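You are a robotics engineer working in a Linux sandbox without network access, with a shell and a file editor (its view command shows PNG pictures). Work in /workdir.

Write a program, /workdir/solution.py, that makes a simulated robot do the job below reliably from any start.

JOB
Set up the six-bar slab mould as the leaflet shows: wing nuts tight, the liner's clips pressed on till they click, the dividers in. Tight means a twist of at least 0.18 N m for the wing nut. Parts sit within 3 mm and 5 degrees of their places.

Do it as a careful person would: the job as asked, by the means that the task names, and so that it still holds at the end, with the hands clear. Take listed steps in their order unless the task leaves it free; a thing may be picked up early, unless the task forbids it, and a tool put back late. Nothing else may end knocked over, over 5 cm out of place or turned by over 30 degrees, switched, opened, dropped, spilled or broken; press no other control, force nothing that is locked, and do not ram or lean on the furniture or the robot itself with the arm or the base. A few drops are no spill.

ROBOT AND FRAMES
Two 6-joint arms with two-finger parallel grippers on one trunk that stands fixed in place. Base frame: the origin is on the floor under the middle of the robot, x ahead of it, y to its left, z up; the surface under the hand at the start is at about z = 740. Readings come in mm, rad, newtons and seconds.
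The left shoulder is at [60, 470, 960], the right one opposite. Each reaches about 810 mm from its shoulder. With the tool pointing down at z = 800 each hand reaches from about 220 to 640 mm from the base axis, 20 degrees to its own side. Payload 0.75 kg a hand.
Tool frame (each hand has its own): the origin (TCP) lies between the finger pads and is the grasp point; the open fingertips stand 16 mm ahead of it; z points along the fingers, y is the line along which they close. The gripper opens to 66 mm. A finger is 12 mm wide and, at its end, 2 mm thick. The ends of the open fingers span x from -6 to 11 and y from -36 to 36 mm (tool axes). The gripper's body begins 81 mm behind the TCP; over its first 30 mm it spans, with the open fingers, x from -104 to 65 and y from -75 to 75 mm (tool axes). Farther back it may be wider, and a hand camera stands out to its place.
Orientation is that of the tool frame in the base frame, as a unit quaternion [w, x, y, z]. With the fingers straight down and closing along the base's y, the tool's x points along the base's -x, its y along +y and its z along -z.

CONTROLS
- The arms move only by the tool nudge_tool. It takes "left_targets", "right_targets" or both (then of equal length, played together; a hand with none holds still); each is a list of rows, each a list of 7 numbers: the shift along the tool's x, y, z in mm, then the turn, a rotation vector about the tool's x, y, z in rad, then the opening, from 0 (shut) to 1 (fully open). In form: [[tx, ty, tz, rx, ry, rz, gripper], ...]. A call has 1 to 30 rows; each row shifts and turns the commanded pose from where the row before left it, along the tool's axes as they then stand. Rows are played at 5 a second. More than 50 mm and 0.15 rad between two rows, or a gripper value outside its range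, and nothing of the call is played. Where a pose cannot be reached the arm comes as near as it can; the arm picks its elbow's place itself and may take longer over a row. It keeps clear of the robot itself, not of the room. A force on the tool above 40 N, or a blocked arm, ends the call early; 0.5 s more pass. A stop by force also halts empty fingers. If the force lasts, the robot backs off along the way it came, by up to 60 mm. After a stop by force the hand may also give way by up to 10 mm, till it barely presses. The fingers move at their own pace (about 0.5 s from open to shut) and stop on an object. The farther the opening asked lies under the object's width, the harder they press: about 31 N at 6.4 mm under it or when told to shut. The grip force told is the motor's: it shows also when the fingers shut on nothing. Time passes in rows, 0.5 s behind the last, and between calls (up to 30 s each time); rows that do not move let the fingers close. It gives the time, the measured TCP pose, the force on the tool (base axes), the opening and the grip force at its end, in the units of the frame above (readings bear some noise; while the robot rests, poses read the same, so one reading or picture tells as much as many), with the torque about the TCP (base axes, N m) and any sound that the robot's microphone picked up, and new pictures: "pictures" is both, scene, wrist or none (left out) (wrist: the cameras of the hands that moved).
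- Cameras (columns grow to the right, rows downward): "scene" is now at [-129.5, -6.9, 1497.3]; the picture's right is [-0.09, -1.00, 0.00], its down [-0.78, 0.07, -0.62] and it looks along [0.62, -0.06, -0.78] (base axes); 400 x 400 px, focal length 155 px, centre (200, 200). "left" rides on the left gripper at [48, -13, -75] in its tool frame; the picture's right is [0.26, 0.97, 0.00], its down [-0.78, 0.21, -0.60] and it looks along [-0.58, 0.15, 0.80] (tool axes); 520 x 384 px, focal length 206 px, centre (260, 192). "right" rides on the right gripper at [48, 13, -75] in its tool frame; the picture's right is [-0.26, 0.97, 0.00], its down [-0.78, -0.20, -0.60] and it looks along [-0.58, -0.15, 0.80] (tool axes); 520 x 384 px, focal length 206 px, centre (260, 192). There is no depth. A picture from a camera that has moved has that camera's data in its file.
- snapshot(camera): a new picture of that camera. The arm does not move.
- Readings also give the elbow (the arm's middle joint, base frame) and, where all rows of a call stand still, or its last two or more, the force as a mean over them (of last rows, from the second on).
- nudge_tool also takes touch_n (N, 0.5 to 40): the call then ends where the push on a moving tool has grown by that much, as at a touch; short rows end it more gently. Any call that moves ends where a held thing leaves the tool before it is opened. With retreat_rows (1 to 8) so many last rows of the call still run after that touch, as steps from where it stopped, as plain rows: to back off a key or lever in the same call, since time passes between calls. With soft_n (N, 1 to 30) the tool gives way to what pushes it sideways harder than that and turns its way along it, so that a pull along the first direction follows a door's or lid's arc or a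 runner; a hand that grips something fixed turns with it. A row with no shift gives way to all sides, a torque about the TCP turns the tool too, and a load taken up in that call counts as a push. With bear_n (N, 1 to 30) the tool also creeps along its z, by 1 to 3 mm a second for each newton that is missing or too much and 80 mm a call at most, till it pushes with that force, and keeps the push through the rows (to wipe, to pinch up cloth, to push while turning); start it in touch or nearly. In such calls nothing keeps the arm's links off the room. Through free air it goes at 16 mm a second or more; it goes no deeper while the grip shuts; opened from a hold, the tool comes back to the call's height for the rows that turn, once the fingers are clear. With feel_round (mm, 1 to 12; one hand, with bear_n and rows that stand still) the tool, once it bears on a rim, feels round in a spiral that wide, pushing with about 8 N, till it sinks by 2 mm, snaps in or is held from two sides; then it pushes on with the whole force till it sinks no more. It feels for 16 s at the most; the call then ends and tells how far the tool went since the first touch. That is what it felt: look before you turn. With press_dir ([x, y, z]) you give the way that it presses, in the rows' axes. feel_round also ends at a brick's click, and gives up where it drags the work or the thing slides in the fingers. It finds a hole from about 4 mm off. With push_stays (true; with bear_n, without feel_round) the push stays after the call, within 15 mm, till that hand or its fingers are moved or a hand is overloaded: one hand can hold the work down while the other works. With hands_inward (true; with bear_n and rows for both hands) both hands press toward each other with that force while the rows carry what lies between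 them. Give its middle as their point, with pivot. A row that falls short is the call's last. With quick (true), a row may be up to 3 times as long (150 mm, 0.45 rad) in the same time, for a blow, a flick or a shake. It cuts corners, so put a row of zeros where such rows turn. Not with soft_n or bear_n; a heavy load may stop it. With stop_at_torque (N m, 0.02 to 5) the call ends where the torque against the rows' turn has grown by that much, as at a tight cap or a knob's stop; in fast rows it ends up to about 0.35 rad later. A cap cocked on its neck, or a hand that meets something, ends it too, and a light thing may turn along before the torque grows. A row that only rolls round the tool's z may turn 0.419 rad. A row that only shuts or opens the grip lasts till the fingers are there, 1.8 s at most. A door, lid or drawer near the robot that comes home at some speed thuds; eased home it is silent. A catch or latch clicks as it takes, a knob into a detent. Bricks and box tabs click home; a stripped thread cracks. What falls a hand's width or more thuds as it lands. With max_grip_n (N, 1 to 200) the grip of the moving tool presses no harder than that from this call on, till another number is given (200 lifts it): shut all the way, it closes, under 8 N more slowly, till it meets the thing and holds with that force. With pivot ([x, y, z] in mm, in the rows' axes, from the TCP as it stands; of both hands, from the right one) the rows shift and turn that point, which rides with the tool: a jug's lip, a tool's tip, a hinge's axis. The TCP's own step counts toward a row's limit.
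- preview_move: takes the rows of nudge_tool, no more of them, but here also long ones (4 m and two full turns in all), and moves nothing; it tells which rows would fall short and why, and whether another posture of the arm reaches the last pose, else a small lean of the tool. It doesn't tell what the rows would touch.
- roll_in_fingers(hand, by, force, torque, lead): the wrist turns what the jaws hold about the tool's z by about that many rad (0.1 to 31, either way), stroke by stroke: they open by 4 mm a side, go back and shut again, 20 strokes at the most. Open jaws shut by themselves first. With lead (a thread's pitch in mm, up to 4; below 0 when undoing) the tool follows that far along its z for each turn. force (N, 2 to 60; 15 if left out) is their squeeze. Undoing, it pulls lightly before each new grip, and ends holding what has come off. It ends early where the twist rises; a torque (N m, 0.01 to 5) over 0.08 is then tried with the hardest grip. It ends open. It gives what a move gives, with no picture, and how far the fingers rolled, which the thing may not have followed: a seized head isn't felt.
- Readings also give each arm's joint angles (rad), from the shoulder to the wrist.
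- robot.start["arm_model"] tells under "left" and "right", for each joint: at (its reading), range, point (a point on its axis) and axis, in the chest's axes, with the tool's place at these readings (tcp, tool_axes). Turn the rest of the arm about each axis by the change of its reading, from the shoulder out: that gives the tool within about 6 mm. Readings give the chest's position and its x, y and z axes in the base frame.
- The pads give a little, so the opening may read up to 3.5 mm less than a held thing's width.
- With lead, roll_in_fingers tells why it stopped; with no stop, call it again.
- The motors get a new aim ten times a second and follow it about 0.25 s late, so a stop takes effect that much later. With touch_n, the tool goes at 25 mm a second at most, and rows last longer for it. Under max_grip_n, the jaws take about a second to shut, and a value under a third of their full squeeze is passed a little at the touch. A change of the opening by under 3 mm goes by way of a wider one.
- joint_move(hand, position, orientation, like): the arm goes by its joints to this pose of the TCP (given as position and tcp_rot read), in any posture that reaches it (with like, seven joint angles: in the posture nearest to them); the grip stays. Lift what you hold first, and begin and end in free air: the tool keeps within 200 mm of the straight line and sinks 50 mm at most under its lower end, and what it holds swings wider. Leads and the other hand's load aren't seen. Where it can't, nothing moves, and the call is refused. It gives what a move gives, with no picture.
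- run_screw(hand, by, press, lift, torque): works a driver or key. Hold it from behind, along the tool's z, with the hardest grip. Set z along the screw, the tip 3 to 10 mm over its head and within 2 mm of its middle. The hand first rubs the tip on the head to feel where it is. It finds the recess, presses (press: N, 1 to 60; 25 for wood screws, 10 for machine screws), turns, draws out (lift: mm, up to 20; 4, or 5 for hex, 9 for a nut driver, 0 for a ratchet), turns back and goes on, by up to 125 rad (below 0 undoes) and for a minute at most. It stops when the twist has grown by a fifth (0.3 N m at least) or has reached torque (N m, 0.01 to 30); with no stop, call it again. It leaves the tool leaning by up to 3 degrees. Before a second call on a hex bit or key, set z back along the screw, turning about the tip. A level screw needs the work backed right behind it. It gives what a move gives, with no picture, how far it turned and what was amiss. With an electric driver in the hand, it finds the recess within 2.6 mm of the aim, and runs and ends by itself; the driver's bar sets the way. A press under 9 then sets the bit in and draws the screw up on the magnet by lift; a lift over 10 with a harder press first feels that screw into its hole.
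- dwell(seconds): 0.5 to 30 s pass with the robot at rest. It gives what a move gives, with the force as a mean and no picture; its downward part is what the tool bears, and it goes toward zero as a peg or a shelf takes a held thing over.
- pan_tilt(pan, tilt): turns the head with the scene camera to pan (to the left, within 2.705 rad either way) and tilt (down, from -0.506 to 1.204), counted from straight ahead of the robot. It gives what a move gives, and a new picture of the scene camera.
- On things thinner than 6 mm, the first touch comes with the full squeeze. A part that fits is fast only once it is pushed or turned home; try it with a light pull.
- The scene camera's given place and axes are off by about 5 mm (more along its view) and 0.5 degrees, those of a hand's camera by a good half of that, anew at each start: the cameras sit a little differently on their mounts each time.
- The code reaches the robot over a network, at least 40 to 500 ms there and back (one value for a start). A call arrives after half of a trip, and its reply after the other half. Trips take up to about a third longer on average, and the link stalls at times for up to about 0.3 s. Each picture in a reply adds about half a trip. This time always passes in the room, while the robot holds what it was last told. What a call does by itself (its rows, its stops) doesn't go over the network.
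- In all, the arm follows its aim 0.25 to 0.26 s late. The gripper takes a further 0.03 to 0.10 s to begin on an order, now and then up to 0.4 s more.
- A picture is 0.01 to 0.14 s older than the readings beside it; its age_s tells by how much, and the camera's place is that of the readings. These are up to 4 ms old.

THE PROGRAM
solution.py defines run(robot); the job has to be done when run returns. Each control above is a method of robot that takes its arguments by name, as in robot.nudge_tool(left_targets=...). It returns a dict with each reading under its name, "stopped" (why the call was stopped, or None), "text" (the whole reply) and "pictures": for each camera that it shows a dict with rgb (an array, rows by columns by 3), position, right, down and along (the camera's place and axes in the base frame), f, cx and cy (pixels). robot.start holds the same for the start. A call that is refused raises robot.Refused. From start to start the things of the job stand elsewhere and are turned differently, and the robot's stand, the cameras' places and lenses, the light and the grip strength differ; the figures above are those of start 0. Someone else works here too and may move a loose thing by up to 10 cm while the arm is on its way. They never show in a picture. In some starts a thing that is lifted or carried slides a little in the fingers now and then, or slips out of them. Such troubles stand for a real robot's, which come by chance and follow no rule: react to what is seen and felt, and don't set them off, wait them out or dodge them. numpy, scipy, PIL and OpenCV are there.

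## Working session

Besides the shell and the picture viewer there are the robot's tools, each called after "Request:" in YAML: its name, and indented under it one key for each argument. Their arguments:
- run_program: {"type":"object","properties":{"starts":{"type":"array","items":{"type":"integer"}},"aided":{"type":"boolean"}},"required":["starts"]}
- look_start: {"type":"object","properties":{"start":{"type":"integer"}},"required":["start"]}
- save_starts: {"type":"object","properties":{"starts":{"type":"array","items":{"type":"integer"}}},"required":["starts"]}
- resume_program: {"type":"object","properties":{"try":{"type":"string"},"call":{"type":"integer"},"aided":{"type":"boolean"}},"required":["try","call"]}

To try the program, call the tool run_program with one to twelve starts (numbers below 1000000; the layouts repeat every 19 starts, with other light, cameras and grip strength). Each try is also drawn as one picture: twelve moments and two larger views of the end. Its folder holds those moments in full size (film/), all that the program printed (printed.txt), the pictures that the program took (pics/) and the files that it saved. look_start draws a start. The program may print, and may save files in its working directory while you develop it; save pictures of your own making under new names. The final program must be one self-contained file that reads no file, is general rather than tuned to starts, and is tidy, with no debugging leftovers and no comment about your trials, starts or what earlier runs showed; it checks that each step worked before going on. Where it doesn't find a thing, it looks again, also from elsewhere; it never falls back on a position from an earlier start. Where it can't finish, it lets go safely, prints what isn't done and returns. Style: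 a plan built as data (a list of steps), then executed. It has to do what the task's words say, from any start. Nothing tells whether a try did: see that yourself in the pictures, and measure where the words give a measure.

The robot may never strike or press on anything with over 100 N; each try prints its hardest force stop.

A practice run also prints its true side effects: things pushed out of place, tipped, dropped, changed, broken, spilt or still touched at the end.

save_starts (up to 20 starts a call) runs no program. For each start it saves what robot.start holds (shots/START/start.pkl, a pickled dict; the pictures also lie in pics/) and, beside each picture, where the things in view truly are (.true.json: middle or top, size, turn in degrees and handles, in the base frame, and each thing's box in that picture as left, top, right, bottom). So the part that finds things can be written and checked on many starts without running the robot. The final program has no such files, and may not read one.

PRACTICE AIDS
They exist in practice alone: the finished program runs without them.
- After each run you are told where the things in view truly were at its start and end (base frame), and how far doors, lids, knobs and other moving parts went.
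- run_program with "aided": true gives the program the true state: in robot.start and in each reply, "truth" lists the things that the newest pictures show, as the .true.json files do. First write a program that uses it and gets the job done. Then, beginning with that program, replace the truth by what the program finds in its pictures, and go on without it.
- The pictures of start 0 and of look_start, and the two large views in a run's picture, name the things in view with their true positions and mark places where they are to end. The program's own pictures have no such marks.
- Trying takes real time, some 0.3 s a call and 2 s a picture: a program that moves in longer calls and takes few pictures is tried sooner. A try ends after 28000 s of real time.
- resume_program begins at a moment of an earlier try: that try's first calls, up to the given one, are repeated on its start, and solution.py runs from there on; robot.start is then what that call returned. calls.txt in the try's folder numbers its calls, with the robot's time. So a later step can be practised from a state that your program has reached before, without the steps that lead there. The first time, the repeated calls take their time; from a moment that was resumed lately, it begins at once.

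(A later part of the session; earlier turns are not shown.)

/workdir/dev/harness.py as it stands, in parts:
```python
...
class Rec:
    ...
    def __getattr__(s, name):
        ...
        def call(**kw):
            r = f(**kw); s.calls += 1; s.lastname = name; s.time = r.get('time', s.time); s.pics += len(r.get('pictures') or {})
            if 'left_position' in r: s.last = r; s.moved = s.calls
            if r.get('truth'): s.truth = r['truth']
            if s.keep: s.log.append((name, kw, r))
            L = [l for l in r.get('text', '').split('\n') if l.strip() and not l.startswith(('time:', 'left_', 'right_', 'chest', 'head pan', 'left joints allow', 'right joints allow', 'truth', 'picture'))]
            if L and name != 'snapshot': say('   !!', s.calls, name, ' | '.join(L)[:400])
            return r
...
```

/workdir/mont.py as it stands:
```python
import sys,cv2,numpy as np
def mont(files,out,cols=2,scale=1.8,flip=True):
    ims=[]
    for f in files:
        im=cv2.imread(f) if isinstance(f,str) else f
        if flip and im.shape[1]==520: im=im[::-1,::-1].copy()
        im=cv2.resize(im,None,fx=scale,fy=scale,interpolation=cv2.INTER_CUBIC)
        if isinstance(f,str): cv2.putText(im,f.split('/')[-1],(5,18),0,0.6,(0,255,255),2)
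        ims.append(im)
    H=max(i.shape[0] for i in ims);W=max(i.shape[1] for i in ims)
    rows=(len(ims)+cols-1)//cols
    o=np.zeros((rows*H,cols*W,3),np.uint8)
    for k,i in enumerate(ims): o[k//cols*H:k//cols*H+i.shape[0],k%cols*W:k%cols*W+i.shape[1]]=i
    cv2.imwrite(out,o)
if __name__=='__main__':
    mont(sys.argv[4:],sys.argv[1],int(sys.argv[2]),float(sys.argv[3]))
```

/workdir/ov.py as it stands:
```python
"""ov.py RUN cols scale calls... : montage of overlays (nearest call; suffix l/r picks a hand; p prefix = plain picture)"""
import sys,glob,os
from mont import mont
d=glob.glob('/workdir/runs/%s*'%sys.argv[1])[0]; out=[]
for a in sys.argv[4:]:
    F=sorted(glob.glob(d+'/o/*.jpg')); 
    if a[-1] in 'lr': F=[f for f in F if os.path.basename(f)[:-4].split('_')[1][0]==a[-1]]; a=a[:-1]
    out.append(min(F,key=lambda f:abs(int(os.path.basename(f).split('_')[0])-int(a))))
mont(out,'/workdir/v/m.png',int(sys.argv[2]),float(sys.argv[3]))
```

```bash
cd /workdir; cat > lg.sh <<'E'
for d in runs/$1*; do echo $d; sed 's/stops so far: [0-9]*, the hardest at [0-9]* N *|* *//; s/; the commanded pose is now.*//' $d/log.txt | grep -v 'found\|wring\|^      play\|!! [0-9]* [a-z_]* *$' | sed 's/np.float64//g; s/array//g; s/\(\.[0-9]\)[0-9]\{5,\}/\1/g' | grep -v "${2:-zzzz}" | cut -c1-${3:-150}; done
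E
sed -i "s/'truth', 'picture'))\]/'truth', 'picture', 'stops so far'))]/" dev/harness.py
sh lg.sh 042_start37 'stroke\| roll \|align\|  nut \|review\|inspect\|approach\|fork\|down \[' 140 | awk '/STEP tighten the far left/{f=1} f' | head -120;  sh lg.sh 042_start22 'stroke\| roll \|align\|  nut \|review\|inspect' 140 | awk '/STEP press on the near right/{f=1} f' | head -44
```

```text
STEP tighten the far left wing nut [294 760s cpu 124]
  [295 762s] nut 86.7 119 [-0.5 0.5 7. ] -30.7 (([113., 129.,  91.]), -30.0, 0)
TROUBLE tighten the far left wing nut: the fingers have strayed from the wing nut
STEP tighten the far left wing nut [315 821s cpu 125]
  [316 824s] nut 70.9 161 [0.5 0.2 4.2] 55.3 (([115., 128.,  88.]), 56.0, 0)
   !! 327 nudge_tool stopped in row 14 (left hand): the torque grew by the amount asked
  [333 872s] nut 78.4 112 [0.1 0.1 0.1] -30.1 (([114., 129.,  86.]), -32.0, 0)
STEP start the far right wing nut [333 872s cpu 126]
  [335 878s] shove wing nut [ 16.5 438.9 -2.7] [ 0. 30. 0.]
  [343 905s] took wing nut [ 91. -15.] left w 34 33.3 False lean 34.2 [ 2.1 -1.6 1.3]
  [356 936s] took wing nut [3. 1.] left w 12.6 11.9 True lean 30.9 [ 1.9 -1.8 -0.5]
  [369 972s] took wing nut [1. 1.] right w 12.6 11.2 True lean 28.9 [-0.9 0.7 -0.6]
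TROUBLE start the far right wing nut: the wing nut does not get into the right hand
STEP start the far right wing nut [370 973s cpu 140]
  [377 988s] pull 0.0 92.5
STEP tighten the far right wing nut [381 992s cpu 142]
  [382 995s] nut 77.3 129 [ 0.8 -0.7 5.4] -171.9 (([ 114., -128.,   92.]), -171.0, 0)
TROUBLE tighten the far right wing nut: the fingers have strayed from the wing nut
STEP tighten the far right wing nut [389 1010s cpu 142]
  [390 1013s] nut 71.9 142 [ 0.1 -1. 6.8] -43.3 (([ 115., -127.,   91.]), -45.0, 0)
TROUBLE tighten the far right wing nut: the fingers do not get round the wing nut
STEP tighten the far right wing nut [400 1041s cpu 143]
  [401 1044s] nut 67.9 148 [ 0.7 -0.6 4.3] -42.1 (([ 115., -127.,   89.]), 137.0, 0)
   !! 404 nudge_tool stopped in row 7 (right hand): the held thing left the tool
   !! 410 nudge_tool stopped in row 6 (right hand): the held thing left the tool
TROUBLE tighten the far right wing nut: the fingers have strayed from the wing nut
STEP tighten the far right wing nut [416 1080s cpu 143]
  [417 1083s] nut 76.1 131 [-0.5 -1.2 3.7] -22.7 (([ 115., -127.,   87.]), 157.0, 0)
TROUBLE tighten the far right wing nut: the fingers have strayed from the wing nut
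STEP tighten the far right wing nut [428 1114s cpu 144]
  [429 1117s] nut 71.7 130 [-0.5 -1.3 2.3] -28.7 (([ 115., -127.,   86.]), -28.0, 0)
   !! 434 nudge_tool stopped in row 20 (right hand): the torque grew by the amount asked
  [439 1140s] nut 70.8 120 [-0.4 -0.7 1.1] -21.9 (([ 115., -127.,   86.]), 158.0, 0)
STEP put in the liner [439 1140s cpu 145]
  [443 1149s] took liner [0. 0.] right w 4 3.6 True lean 30.1 [-0.1 0.7 0.2]
  [447 1160s] jump right liner 70.2 110 81.7 179 [ 2.38 -0.58 0.33 -0.01 0. 0. ]
  [450 1164s] depth [[-0.4 -2.4 52. ] [-1.6 -2.4 53.5]] 0
  [455 1170s] left at [[-0.2 0.9 0.1] [-1.3 0.9 -0.5]] 0 (([40.,  2., 45.]), -90.0, 0)
STEP press on the far right clip [455 1170s cpu 152]
  [461 1193s] took clip [ 2. -1.] right w 31.5 30.9 True lean 48.4 [ 0.2 0.6 -0.5]
  [466 1202s] depth [[ 0.3 0. 12.6] [ 0.1 0. 12.5]] 0
  [468 1208s] depth [[ 1.1 -0.6 8.9] [ 1.1 -0.6 8.9]] 0
  [469 1211s] press 9 -3.7 [[ 0.7 -3.8 -0.2] [ 0.9 -3.8 -0.4]] False (([112., -62.,  75.]), -90.0, 2)
  [470 1212s] press 16 -3.0 [[ 1. -3.1 -0.3] [ 1.2 -3.1 -0.4]] False (([112., -62.,  75.]), -91.0, 2)
   !! 471 nudge_tool heard: snap | 
  [472 1215s] slide 3.0 2.5 -1.4 True (([112., -60.,  75.]), -90.0, 1)
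  [476 1218s] left at [[-1.3 -0.4 0.7] [-1.2 -0.4 0.5]] 0 (([112., -60.,  75.]), -90.0, 0)
STEP press on the far left clip [476 1218s cpu 164]
  [482 1237s] took clip [ 1. -1.] left w 31.5 30.9 True lean 29.7 [-0.2 -1.6 1.1]
  [487 1252s] jump left clip 40.2 120 64.9 122 [ 0.21 -3.8 1.71 -0.03 -0. 0. ]
  [490 1256s] depth [[ 3.6 0.2 14.2] [ 3.6 0.2 14.2]] 0
  [492 1263s] depth [[ 3.6 0.8 14. ] [ 3.7 0.8 14.1]] 1
  [493 1267s] watcher True
  [494 1269s] jump left clip 35.0 120 66.2 118 [ 0.3 -4.9 1.13 -0.11 -0.01 -0. ]
  [496 1271s] jump left clip 60.4 117 72.3 120 [-0.22 3.04 -1.17 0.07 0. 0.01]
  [498 1274s] jump left clip 45.4 125 63.3 126 [-0.31 -4.56 1.94 -0.03 0. 0. ]
  [502 1277s] depth [[-1.3 -2.4 12.7] [-1.4 -2.4 12.5]] 3
   !! 503 nudge_tool heard: pop | 
  [505 1285s] depth [[ 2. -3.2 16.6] [ 1.9 -3.2 16.7]] 0
  [514 1298s] depth [[ 1.6 -1.2 12.9] [ 1.7 -1.2 12.9]] 7
  [517 1305s] depth [[ 3.6 -0.3 17.5] [ 3.8 -0.3 17.4]] 0
  [526 1317s] depth [[ 2.4 0.5 19.6] [ 2.4 0.5 19.4]] 0
  [529 1325s] depth [[ 0.7 -1.4 17.6] [ 0.4 -1.4 18. ]] 0
  [538 1337s] depth [[ 0.5 -1.2 17.9] [ 0.3 -1.2 17.9]] 0
  [541 1344s] depth [[-1. -2.7 19.4] [-1.2 -2.7 19.7]] 0
TROUBLE press on the far left clip: the clip does not go in
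STEP press on the far left clip [543 1349s cpu 199]
   !! 544 nudge_tool stopped in row 4 (left hand): the force on the tool passed its limit at 40 N (the readings are from after the stop)
TROUBLE press on the far left clip: the left arm was stopped: stopped in row 4 (left hand): the force on the tool passed its limit at 40 N (
STEP press on the far left clip [553 1372s cpu 206]
  [559 1396s] took clip [4. 1.] left w 31.5 30.9 True lean 25.9 [ 0.3 0.2 -0.7]
  [564 1407s] jump left clip 70.6 62 81.0 90 [ 0.03 -2.05 -3.93 -0.11 0. -0.01]
  [564 1407s] depth [[ 1.5 -0.6 16.8] [ 0.9 -0.6 16.8]] 0
  [566 1414s] depth [[ 3.3 -0.9 15.7] [ 3.3 -0.9 15.7]] 0
  [567 1419s] jump right clip 30.9 39 63.4 41 [0.01 0.63 2.32 0.08 0. 0.01]
  [567 1419s] watcher True
  [574 1426s] depth [[-0.4 1.3 8.8] [-0.4 1.3 8.8]] 0
   !! 575 nudge_tool heard: snap | 
  [575 1430s] press 9 -0.0 [[-0.6 -0. 2.2] [-0.6 -0. 2.3]] True (([112.,  63.,  75.]), 90.0, 1)
  [579 1434s] left at [[-0.3 0.6 2.1] [-0.3 0.6 2.3]] 0 (([112.,  63.,  75.]), 90.0, 0)
STEP press on the near right clip [579 1434s cpu 218]
  [582 1450s] jump right clip 70.5 98 85.0 118 [ 0.77 0.79 2.86 0.05 -0.03 -0.01]
  [585 1456s] took clip [5. 2.] right w 31.5 30.9 True lean 11.2 [1.7 0.8 2.4]
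  [587 1462s] jump right clip 57.6 101 71.3 113 [-0.16 -0.12 -0.25 -0.13 0.01 -0. ]
  [592 1470s] depth [[-1. -0.6 9.3] [-0.9 -0.6 9.2]] 0
  [593 1473s] press 9 -0.8 [[-1.1 -0.8 -0.7] [-1.1 -0.8 -0.7]] False (([-31., -57.,  75.]), 90.0, 3)
  [594 1475s] press 16 -0.2 [[-0.9 -0.2 -0.8] [-0.8 -0.2 -0.7]] False (([-31., -56.,  75.]), 90.0, 3)
  [596 1477s] slide 3.0 2.5 2.7 False (([-32., -53.,  75.]), 91.0, 2)
  [598 1480s] slide -3.0 4.5 1.9 False (([-32., -54.,  79.]), 91.0, 2)
  [600 1482s] slide -3.0 4.5 -2.1 False (([-32., -58.,  75.]), 90.0, 2)
   !! 601 nudge_tool heard: snap | 
  [602 1484s] slide -3.0 4.5 -6.2 True (([-32., -62.,  75.]), 90.0, 1)
  [606 1488s] jump right clip 32.8 136 62.3 121 [-5.53 -1.2 1.2 -0.02 -0.02 -0.02]
  [606 1488s] left at [[ 0.8 -5.9 1.3] [ 1.6 -5.9 1.8]] 0 (([-32., -62.,  75.]), 90.0, 0)
STEP press on the near left clip [606 1488s cpu 229]
TROUBLE press on the near left clip: the clip is not where it was
STEP press on the near left clip [611 1508s cpu 237]
  [617 1527s] took clip [1. 1.] right w 28 27.5 True lean 46.0 [ 3.6 -1.8 0. ]
  [625 1544s] depth [[-1.4 1.8 12.3] [-1.2 1.8 12.4]] 0
  [627 1551s] depth [[-1.1 2.7 12.6] [-0.8 2.7 12.9]] 0
  [628 1554s] watcher True
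  [637 1564s] depth [[-0.9 1.1 13.2] [-0.7 1.1 13.4]] 1
  [640 1572s] depth [[-0.7 2.8 13.1] [-0.6 2.8 13.4]] 1
  [645 1578s] depth [[-0.2 2.2 13.1] [-0. 2.2 13.5]] 1
  [648 1586s] depth [[-0.6 3.5 12.5] [-0.7 3.5 12.8]] 1
  [657 1597s] depth [[-1.5 0.9 11.3] [-1.2 0.9 11.6]] 1
   !! 658 nudge_tool heard: snap | 
  [658 1601s] press 9 -1.2 [[-0.8 -1.3 0. ] [-0.7 -1.3 -0.2]] True (([-32.,  64.,  75.]), -90.0, 1)
  [662 1605s] left at [[-0.6 -0.5 -0.7] [-1. -0.5 -0.6]] 0 (([-32.,  65.,  75.]), -90.0, 0)
STEP put in the long divider [662 1605s cpu 262]
  [667 1618s] took long divider [0. 0.] right w 3 1.9 True lean 45.5 [-3. 2.8 -1.4]
  [674 1634s] depth [[-1.8 0.7 54. ] [-0.8 0.7 55.5]] 0
  [676 1640s] depth [[-2.4 2.7 56.5] [-1.7 2.7 57.9]] 0
  [677 1644s] watcher True
  [686 1653s] depth [[-1. 0.8 58. ] [ 0.5 0.8 58.5]] 0
  [689 1661s] depth [[-2.5 1.2 53.2] [-1. 1.2 56.5]] 0
  [698 1672s] depth [[-0.5 0.9 57.4] [ 0.1 0.9 57.9]] 0
  [701 1679s] depth [[-4.4 5.1 55.1] [-4.1 5.1 58.6]] 0
  [710 1689s] depth [[-2. 0.4 54.8] [-0.8 0.4 55.7]] 0
  [713 1696s] depth [[-1.3 1.4 53.2] [-0.1 1.4 56.1]] 0
STEP press on the near right clip [777 2220s cpu 352]
  [783 2241s] took clip [14. -1.] right w 31.5 31.1 True lean 1.9 [-0.3 0.5 -0.4]
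  [784 2242s] approach right early 0.0 lean 16.5 cost 0.0
  [788 2252s] depth [[-0.9 0.4 8. ] [-0.9 0.4 7.9]] 0
  [789 2255s] press 9 -1.0 [[-1.7 -1.1 -3. ] [-1.6 -1.1 -2.8]] False (([-23., -65.,  76.]), -90.0, 2)
  [790 2256s] press 16 -0.7 [[-1.5 -0.8 -3. ] [-1.5 -0.8 -2.9]] False (([-23., -65.,  76.]), -90.0, 2)
  [792 2259s] slide 3.0 2.5 2.3 False (([-24., -62.,  76.]), -90.0, 2)
  [794 2261s] slide 3.0 2.5 5.7 False (([-24., -58.,  75.]), -90.0, 2)
  [796 2264s] slide -3.0 2.5 2.1 False (([-23., -62.,  75.]), -90.0, 2)
  [798 2266s] slide -3.0 2.5 -1.3 False (([-24., -65.,  75.]), -90.0, 2)
  [800 2268s] slide -3.0 2.5 -4.0 False (([-23., -68.,  75.]), -90.0, 2)
  [802 2271s] slide 5.5 2.5 -0.6 False (([-23., -64.,  75.]), -90.0, 2)
  [804 2274s] slide 5.5 2.5 2.8 False (([-23., -61.,  75.]), -90.0, 2)
  [806 2276s] slide 5.5 2.5 5.0 False (([-23., -59.,  75.]), -90.0, 2)
  [808 2279s] slide -5.5 2.5 2.2 False (([-23., -62.,  75.]), -90.0, 2)
  [810 2281s] slide -5.5 2.5 -0.7 False (([-24., -65.,  76.]), -90.0, 2)
  [812 2284s] slide -5.5 2.5 -2.7 False (([-24., -67.,  75.]), -90.0, 2)
   !! 814 nudge_tool heard: snap
  [814 2286s] slide -5.5 2.5 -5.5 True (([-23., -69.,  75.]), -90.0, 1)
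  [818 2290s] jump right clip 37.0 96 84.5 118 [ 5.17 0.58 2.43 0.1 0.04 -0. ]
  [818 2290s] left at [[ 0.7 -5.1 1.6] [ 0.7 -5.1 0.4]] 0 (([-24., -69.,  75.]), -90.0, 0)
STEP press on the near left clip [818 2290s cpu 361]
  [825 2315s] took clip [7. 2.] left w 31.5 27.5 True lean 37.1 [0.6 0.2 0.4]
  [826 2316s] approach left early 0.0 lean 30.3 cost 0.1
  [832 2330s] depth [[-0.7 1.4 7.3] [-0.7 1.4 8. ]] 0
  [833 2332s] press 9 0.7 [[0.9 0.6 2.1] [0.9 0.6 1.9]] False (([-22.,  58.,  75.]), -91.0, 0)
  [834 2334s] press 16 0.6 [[1.2 0.6 2. ] [1.2 0.5 1.9]] False (([-22.,  58.,  75.]), -91.0, 0)
   !! 836 nudge_tool heard: snap
  [836 2336s] slide -3.0 2.5 -2.5 True (([-23.,  55.,  75.]), -91.0, 0)
  [840 2340s] left at [[-0.3 -2.9 -0.1] [-0.5 -2.9 0.4]] 0 (([-23.,  55.,  75.]), -91.0, 0)
STEP put in the long divider [840 2340s cpu 369]
  [844 2352s] took long divider [0. 0.] right w 3 2.1 True lean 45.3 [-1.2 0.1 -1. ]
  [845 2353s] approach right early 0.0 lean 45.0 cost 2.2
  [849 2363s] depth [[-1.7 -0.1 49.6] [-1.3 -0.1 50. ]] 0
  [850 2366s] down [[-0.2 -0.1 1.2] [ 0.8 -0.1 1.5]]
  [854 2371s] left at [[ 0.1 -0.2 -0.6] [-0.5 -0.2 -1.5]] 0 (([48., -7., 46.]), -90.0, 0)
STEP put in the left short divider [854 2371s cpu 375]
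  [858 2381s] took short divider [ 0. -0.] right w 3 2.1 True lean 45.2 [ 1.1 0. -0.7]
  [859 2383s] held not seen short divider
  [859 2383s] approach right early 15.0 lean 45.2 cost 1.8
  [866 2404s] depth [[ 3.1 -0.9 58.4] [ 3.1 -0. 60.2]] 6
  [868 2411s] depth [[ 4.8 -0.7 56.6] [ 4.7 -1. 58.2]] 7
  [869 2416s] jump left short divider 28.8 275 89.6 262 [-25.15 2.71 -18.44 0.04 0.5 -0.02]
  [869 2416s] watcher True
```

View /workdir/v/m.png

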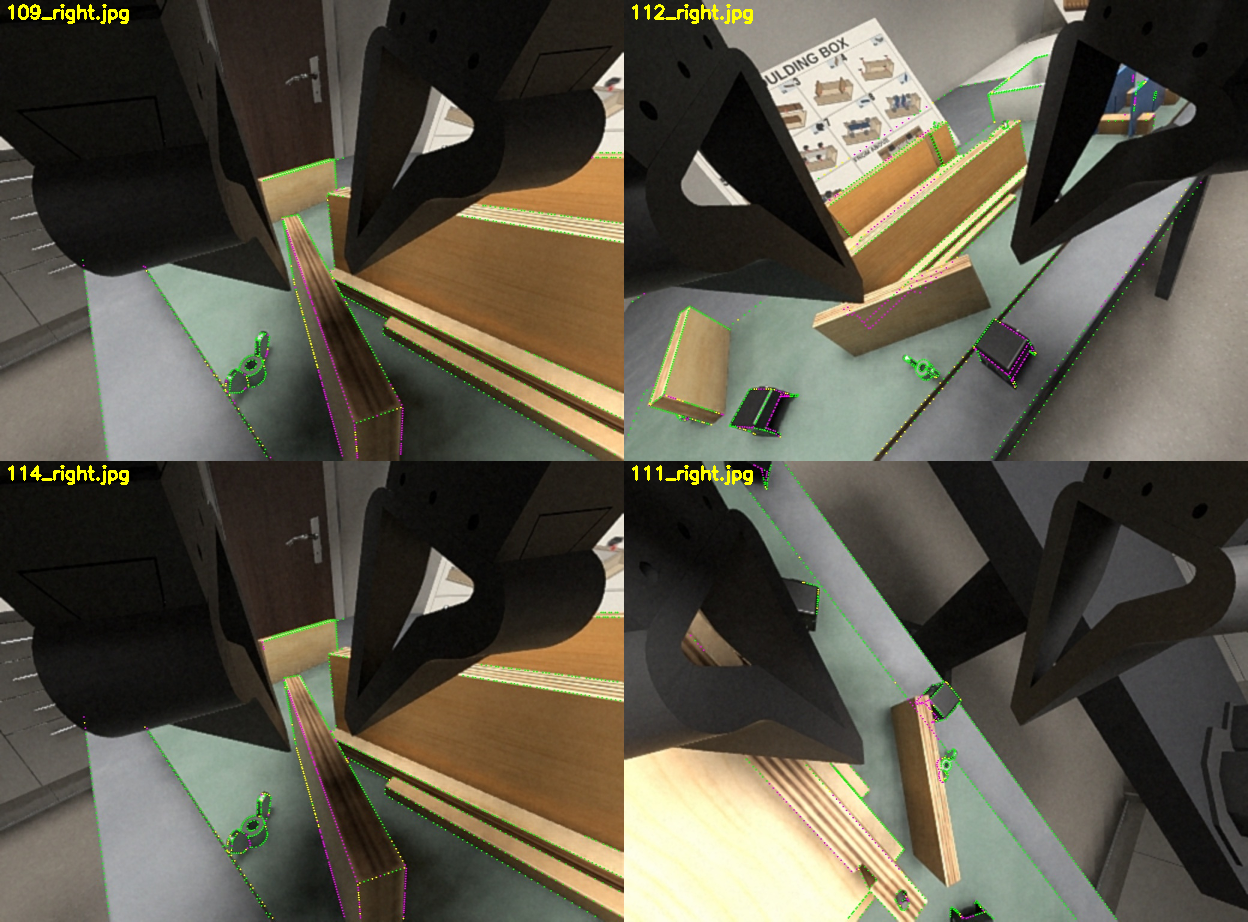

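```bash
cd /workdir; sh lg.sh 042_start37 'zzz' 110 | awk '/STEP tighten the near right/{f=1} /STEP start the far left/{f=0} /STEP tighten the far/{f=1} /STEP start the far right/{f=0} /STEP put in the liner/{exit} f' | awk '/ stroke /{s=$0; sub(/^ *\[[0-9]* [0-9]*s\] stroke/,"",s); next} / roll /{r=$0; sub(/^ *\[/,"",r); sub(/ [0-9]*s\] roll/,"",r); print r, "<", s; s=""; next} {print}' | cut -c1-125
```

```text
STEP tighten the near right wing nut [225 574s cpu 114]
  [225 574s] fork right 0.0
  [226 576s] nut 83.1 127 [ 0.2 -0.6 5.8] 10.3 (([ -35., -128.,   91.]), 10.0, 0)
229 -8.3 False 112.8 [ 0.1 -2.3 0.3] <  6.0 [-2. -1. 0.6] [0. 0. 0. 0. 0. 0.]
231 -13.1 False 112.0 [ 0.3 -3.8 -1. ] <  5.5 [-1.4 -2. -1.3] [ 1.06 2.56 -4.32 0.51 1.9 -0. ]
233 -13.3 False 112.0 [ 1.2 -4. 0.5] <  5.0 [-3.6 1. -0.2] [ 2.65 3.62 -7.94 1. 3.14 -0. ]
235 -9.1 False 112.3 [ 1.3 -5. -1.6] <  4.5 [-3.4 1.3 -0.8] [ 4.5 5.58 -10.43 0.33 4.6 -0. ]
237 -12.3 False 112.1 [ 1.3 -6.3 -2.5] <  4.0 [-1.4 3.6 -1.2] [ 5.96 6.29 -14.06 0.61 7.54 -0. ]
239 -10.2 False 112.3 [ 2.2 -7. -1.5] <  3.5 [-1.8 3.5 0.8] [ 7.52 5.01 -14.31 0.93 5.65 -0. ]
241 -11.8 False 112.2 [ 3.5 -8.7 1. ] <  3.0 [-3.4 5. 4.4] [ 8.96 5.15 -14.73 2.02 4.86 -0. ]
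243 -13.2 False 112.4 [ 5.1 -7.4 4.1] <  2.5 [-4. 5.6 4.4] [ 11.61 7.78 -15. 2.29 4.46 -0. ]
245 -9.0 False 112.5 [ 4.4 -7.2 2.1] <  2.0 [-6.7 5. -2.6] [ 13.8 10.17 -13.56 0.95 3.58 -0. ]
247 -14.8 False 112.2 [-4.3 8.7 6.8] <  1.5 [-5.2 6.5 4.4] [ 13.77 10.2 -12.96 2.47 3.43 -0. ]
TROUBLE tighten the near right wing nut: the fingers have strayed from the wing nut
STEP tighten the near right wing nut [249 648s cpu 114]
  [249 648s] fork right 0.0
  [250 651s] nut 79.2 141 [-1. -1.2 4.5] 85.6 (([ -35., -128.,   87.]), -95.0, 0)
253 -9.9 False 112.3 [-1. -1.1 -3. ] <  1.5 [-1.3 0.5 -2.5] [0. 0. 0. 0. 0. 0.]
255 -12.3 False 112.7 [-1. -2.1 -0.8] <  1.0 [-1.1 -1.1 -0. ] [ 0.5 -0.05 -4.19 -1.14 3.15 -0. ]
257 -9.1 False 112.5 [-0.3 -3. 1.1] <  0.5 [-2.6 0. 0.5] [ 1.59 2.63 -8.57 -2.42 4.91 -0. ]
   !! 259 nudge_tool stopped in row 18 (right hand): the torque grew by the amount asked
259 -1.4 True 81.0 [ 0.3 -3.8 -1.5] <  0.0 [-1.2 1. -2. ] [ 2.69 6.13 -12.07 -2.1 5.99 -0. ]
  [264 690s] nut 77.2 140 [-1. 0.2 1.1] -1.1 (([ -35., -128.,   86.]), -2.0, 0)
STEP tighten the far left wing nut [294 760s cpu 124]
  [294 760s] fork left 14.0
  [295 762s] nut 86.7 119 [-0.5 0.5 7. ] -30.7 (([113., 129.,  91.]), -30.0, 0)
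298 -8.4 False -112.2 [-1.7 -1.1 -0.2] <  6.0 [ 0.2 1.2 -0.6] [0. 0. 0. 0. 0. 0.]
300 -3.8 False -112.9 [-1. -1.7 2.4] <  5.5 [ 1.3 -0.1 3.4] [-1.4 0.42 -0.87 0.9 -0.51 0. ]
302 -5.6 False -112.3 [-0. -1.2 -2.6] <  5.0 [ 3.5 1.9 -3.6] [-2.72 2.44 -1.73 2.72 0.04 0. ]
304 -11.6 False -112.9 [ 2.3 3. -0.5] <  4.5 [ 2. 1.4 -1.4] [-3.11 -1.17 0.6 4.45 0.73 0. ]
306 -7.1 False -112.2 [0.5 0.4 0.2] <  4.0 [ 2.2 2.7 -1.4] [-0.33 -2.48 3.24 5.66 -1.15 0. ]
308 -7.3 False -112.8 [ 0.4 -1.9 -3.5] <  3.5 [ 2.6 -1. -1.6] [-0.36 -2.41 4.1 5.26 -2.28 0. ]
310 -9.1 False -112.4 [ 0.5 0. -0.9] <  3.0 [0.8 1.8 0.5] [-1.63 -4.9 4.34 4.97 1.1 0. ]
312 -15.8 False -112.8 [ -9.7 -10.2 -7.8] <  2.5 [ 2.4 1.2 -2. ] [-1.28 -3.6 2.63 4.68 1.91 0. ]
TROUBLE tighten the far left wing nut: the fingers have strayed from the wing nut
STEP tighten the far left wing nut [315 821s cpu 125]
  [315 821s] fork left 14.0
  [316 824s] nut 70.9 161 [0.5 0.2 4.2] 55.3 (([115., 128.,  88.]), 56.0, 0)
319 -8.4 False -112.3 [-0.5 -1.6 -1.8] <  2.5 [ 2. 2.1 -1.1] [0. 0. 0. 0. 0. 0.]
321 -11.4 False -112.5 [-2. -4.8 4.2] <  2.0 [0.6 2.3 1.9] [-1.25 -2.62 2.78 0.64 -1.02 0. ]
323 -4.2 False -112.9 [ 2.2 -0.6 1.1] <  1.5 [ 2.5 3. -0. ] [-4.04 -0.56 5.12 0.29 -3.74 0. ]
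325 -7.3 False -112.8 [ 1.4 0.5 -0.8] <  1.0 [ 1.6 1.9 -2.8] [-2.55 -2.07 7.51 2.01 -2.17 0. ]
   !! 327 nudge_tool stopped in row 14 (left hand): the torque grew by the amount asked
327 -0.0 True -35.9 [ 4.5 -4.4 5.9] <  0.5 [2.3 2.8 1.1] [-1.2 -4.55 10.01 2.48 -4.19 0. ]
  [333 872s] nut 78.4 112 [0.1 0.1 0.1] -30.1 (([114., 129.,  86.]), -32.0, 0)
STEP tighten the far right wing nut [381 992s cpu 142]
  [381 992s] fork right 20.0
  [382 995s] nut 77.3 129 [ 0.8 -0.7 5.4] -171.9 (([ 114., -128.,   92.]), -171.0, 0)
385 -9.4 False 112.9 [ 2.1 -3.5 2.7] <  6.0 [-0.1 0.6 5.5] [0. 0. 0. 0. 0. 0.]
387 -15.7 False 112.2 [ 5.3 -7.5 7.6] <  5.5 [-1.4 1.5 2.1] [ 2.1 1.97 -0.33 1.32 -1.19 -0. ]
TROUBLE tighten the far right wing nut: the fingers have strayed from the wing nut
STEP tighten the far right wing nut [389 1010s cpu 142]
  [389 1010s] fork right 20.0
  [390 1013s] nut 71.9 142 [ 0.1 -1. 6.8] -43.3 (([ 115., -127.,   91.]), -45.0, 0)
393 -11.2 False 112.4 [ 1.6 -4.7 2.9] <  5.5 [-1.1 -0.2 2.1] [0. 0. 0. 0. 0. 0.]
395 -8.9 False 112.6 [ 1.3 -3. -3.1] <  5.0 [ 0.2 1.5 -1.4] [ 2.6 1.75 0.91 1.49 -4.83 -0. ]
397 -20.1 False 112.0 [ 2.6 -6.5 0.2] <  4.5 [-0.5 2.1 4. ] [ 3.71 -1.5 1.93 0.25 -4.32 -0. ]
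TROUBLE tighten the far right wing nut: the fingers do not get round the wing nut
STEP tighten the far right wing nut [400 1041s cpu 143]
  [400 1041s] fork right 20.0
  [401 1044s] nut 67.9 148 [ 0.7 -0.6 4.3] -42.1 (([ 115., -127.,   89.]), 137.0, 0)
   !! 404 nudge_tool stopped in row 7 (right hand): the held thing left the tool
404 2.8 False -7.1 [ 2.6 -0.9 2.6] <  4.0 [ 0.7 -0.4 2. ] [0. 0. 0. 0. 0. 0.]
406 -9.5 False 112.2 [-0.8 -2.6 -0. ] < 
408 -13.7 False 112.2 [ 0.9 -4.8 2.1] <  3.5 [-0.6 1.2 2. ] [ 0.69 1.49 -2.19 1.36 -2.71 -0. ]
   !! 410 nudge_tool stopped in row 6 (right hand): the held thing left the tool
410 2.8 False -23.2 [ 1.5 -3.3 1.1] <  3.0 [-0.6 1.5 0.3] [ 3.51 2.27 -0.44 -0.23 -7.63 -0. ]
412 -20.6 False 112.6 [ 2.7 -6.5 1. ] < 
414 -4.1 False 112.7 [ 7. -8.5 8.1] <  2.5 [-2.4 3.4 3.3] [ 5.81 0.57 3.47 2.03 -11.61 -0. ]
TROUBLE tighten the far right wing nut: the fingers have strayed from the wing nut
STEP tighten the far right wing nut [416 1080s cpu 143]
  [416 1080s] fork right 20.0
  [417 1083s] nut 76.1 131 [-0.5 -1.2 3.7] -22.7 (([ 115., -127.,   87.]), 157.0, 0)
420 -7.4 False 112.1 [ 1.4 -3.7 1.2] <  2.5 [-0.8 0.3 4.3] [0. 0. 0. 0. 0. 0.]
422 -13.7 False 111.8 [ 1.1 -3.4 -0.4] <  2.0 [-0.1 2.1 1.9] [ 1.98 1.5 -1.1 1.49 -1.44 -0. ]
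424 -13.5 False 112.0 [ 4.5 -7.6 5.1] <  1.5 [-0.6 1.7 2.1] [ 3.2 1.45 -1.98 1.23 -1.67 -0. ]
426 -12.1 False 112.4 [ 8.6 -8.9 7.3] <  1.0 [-1.8 3.9 -2.2] [ 7.17 3.91 -0.44 1.63 -4.57 -0. ]
TROUBLE tighten the far right wing nut: the fingers have strayed from the wing nut
STEP tighten the far right wing nut [428 1114s cpu 144]
  [428 1114s] fork right 20.0
  [429 1117s] nut 71.7 130 [-0.5 -1.3 2.3] -28.7 (([ 115., -127.,   86.]), -28.0, 0)
432 -6.0 False 112.4 [-0. -2.7 1.4] <  1.0 [-0.5 -0.1 4.1] [0. 0. 0. 0. 0. 0.]
   !! 434 nudge_tool stopped in row 20 (right hand): the torque grew by the amount asked
434 -5.9 True 98.3 [ 3.9 -5.9 5.5] <  0.5 [-0.1 1.5 4.4] [ 1.19 1.41 -0.31 0.65 -3.54 -0. ]
  [439 1140s] nut 70.8 120 [-0.4 -0.7 1.1] -21.9 (([ 115., -127.,   86.]), 158.0, 0)
```

```bash
cd /workdir; sed 's/stops so far: [0-9]*, the hardest at [0-9]* N *|* *//' runs/042_start37/log.txt | grep -v '!! [0-9]* [a-z_]* *$' | awk '/\[184 476s cpu/,/\[199 515s/' | cut -c1-260; sed -n '185,193p' runs/042_start37/calls.txt | cut -c1-200; python3 ov.py 042_start37 2 0.55 187l 188l 189l 194l | tail -1
```

```text
STEP start the near right wing nut [184 476s cpu 94]
  [186 483s] inspect (84.15723471933781, array([ 48., 528.,   1.]), np.float64(138.0), np.float64(1.0)) (array([ 47., 528.,   0.]), 137.0, 0)
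   !! 190 nudge_tool stopped in row 1 (left hand): the force on the tool passed its limit at 40 N (the readings are from after the stop); the commanded pose is now the measured one
TROUBLE start the near right wing nut: the left arm was stopped: stopped in row 1 (left hand): the force on the tool passed its limit at 40 N (the readings are from after the stop); the commanded pose is now the measured one
STEP start the near right wing nut [193 496s cpu 100]
  [194 500s] jump left wing nut 35.9 101 82.2 95 [-7.49 0.88 0.18 0.01 -0.01 0.04]
  [195 503s] inspect (78.35652978414345, array([ 52., 523.,   0.]), np.float64(140.0), np.float64(1.0)) (array([ 52., 522.,   0.]), 140.0, 0)
  [199 515s] took wing nut [0. 0.] left w 12.6 11.6 True lean 29.9 [-1. 1.5 0.1]
185 480.5 s nudge_tool
186 483.2 s nudge_tool
187 488.5 s nudge_tool
188 490.0 s nudge_tool
189 491.9 s nudge_tool
190 492.8 s nudge_tool
191 493.8 s joint_move
192 495.1 s nudge_tool
193 496.4 s nudge_tool
```

```bash
cd /workdir && wc -l src/*.py
```

```text
    98 src/a_geometry.py
   202 src/b_shapes.py
   233 src/c_vision.py
   116 src/d_arm.py
   231 src/e_world.py
   215 src/f_moves.py
   303 src/g_find.py
   329 src/h_plan.py
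   595 src/i_skills.py
    56 src/j_job.py
  2378 total
```

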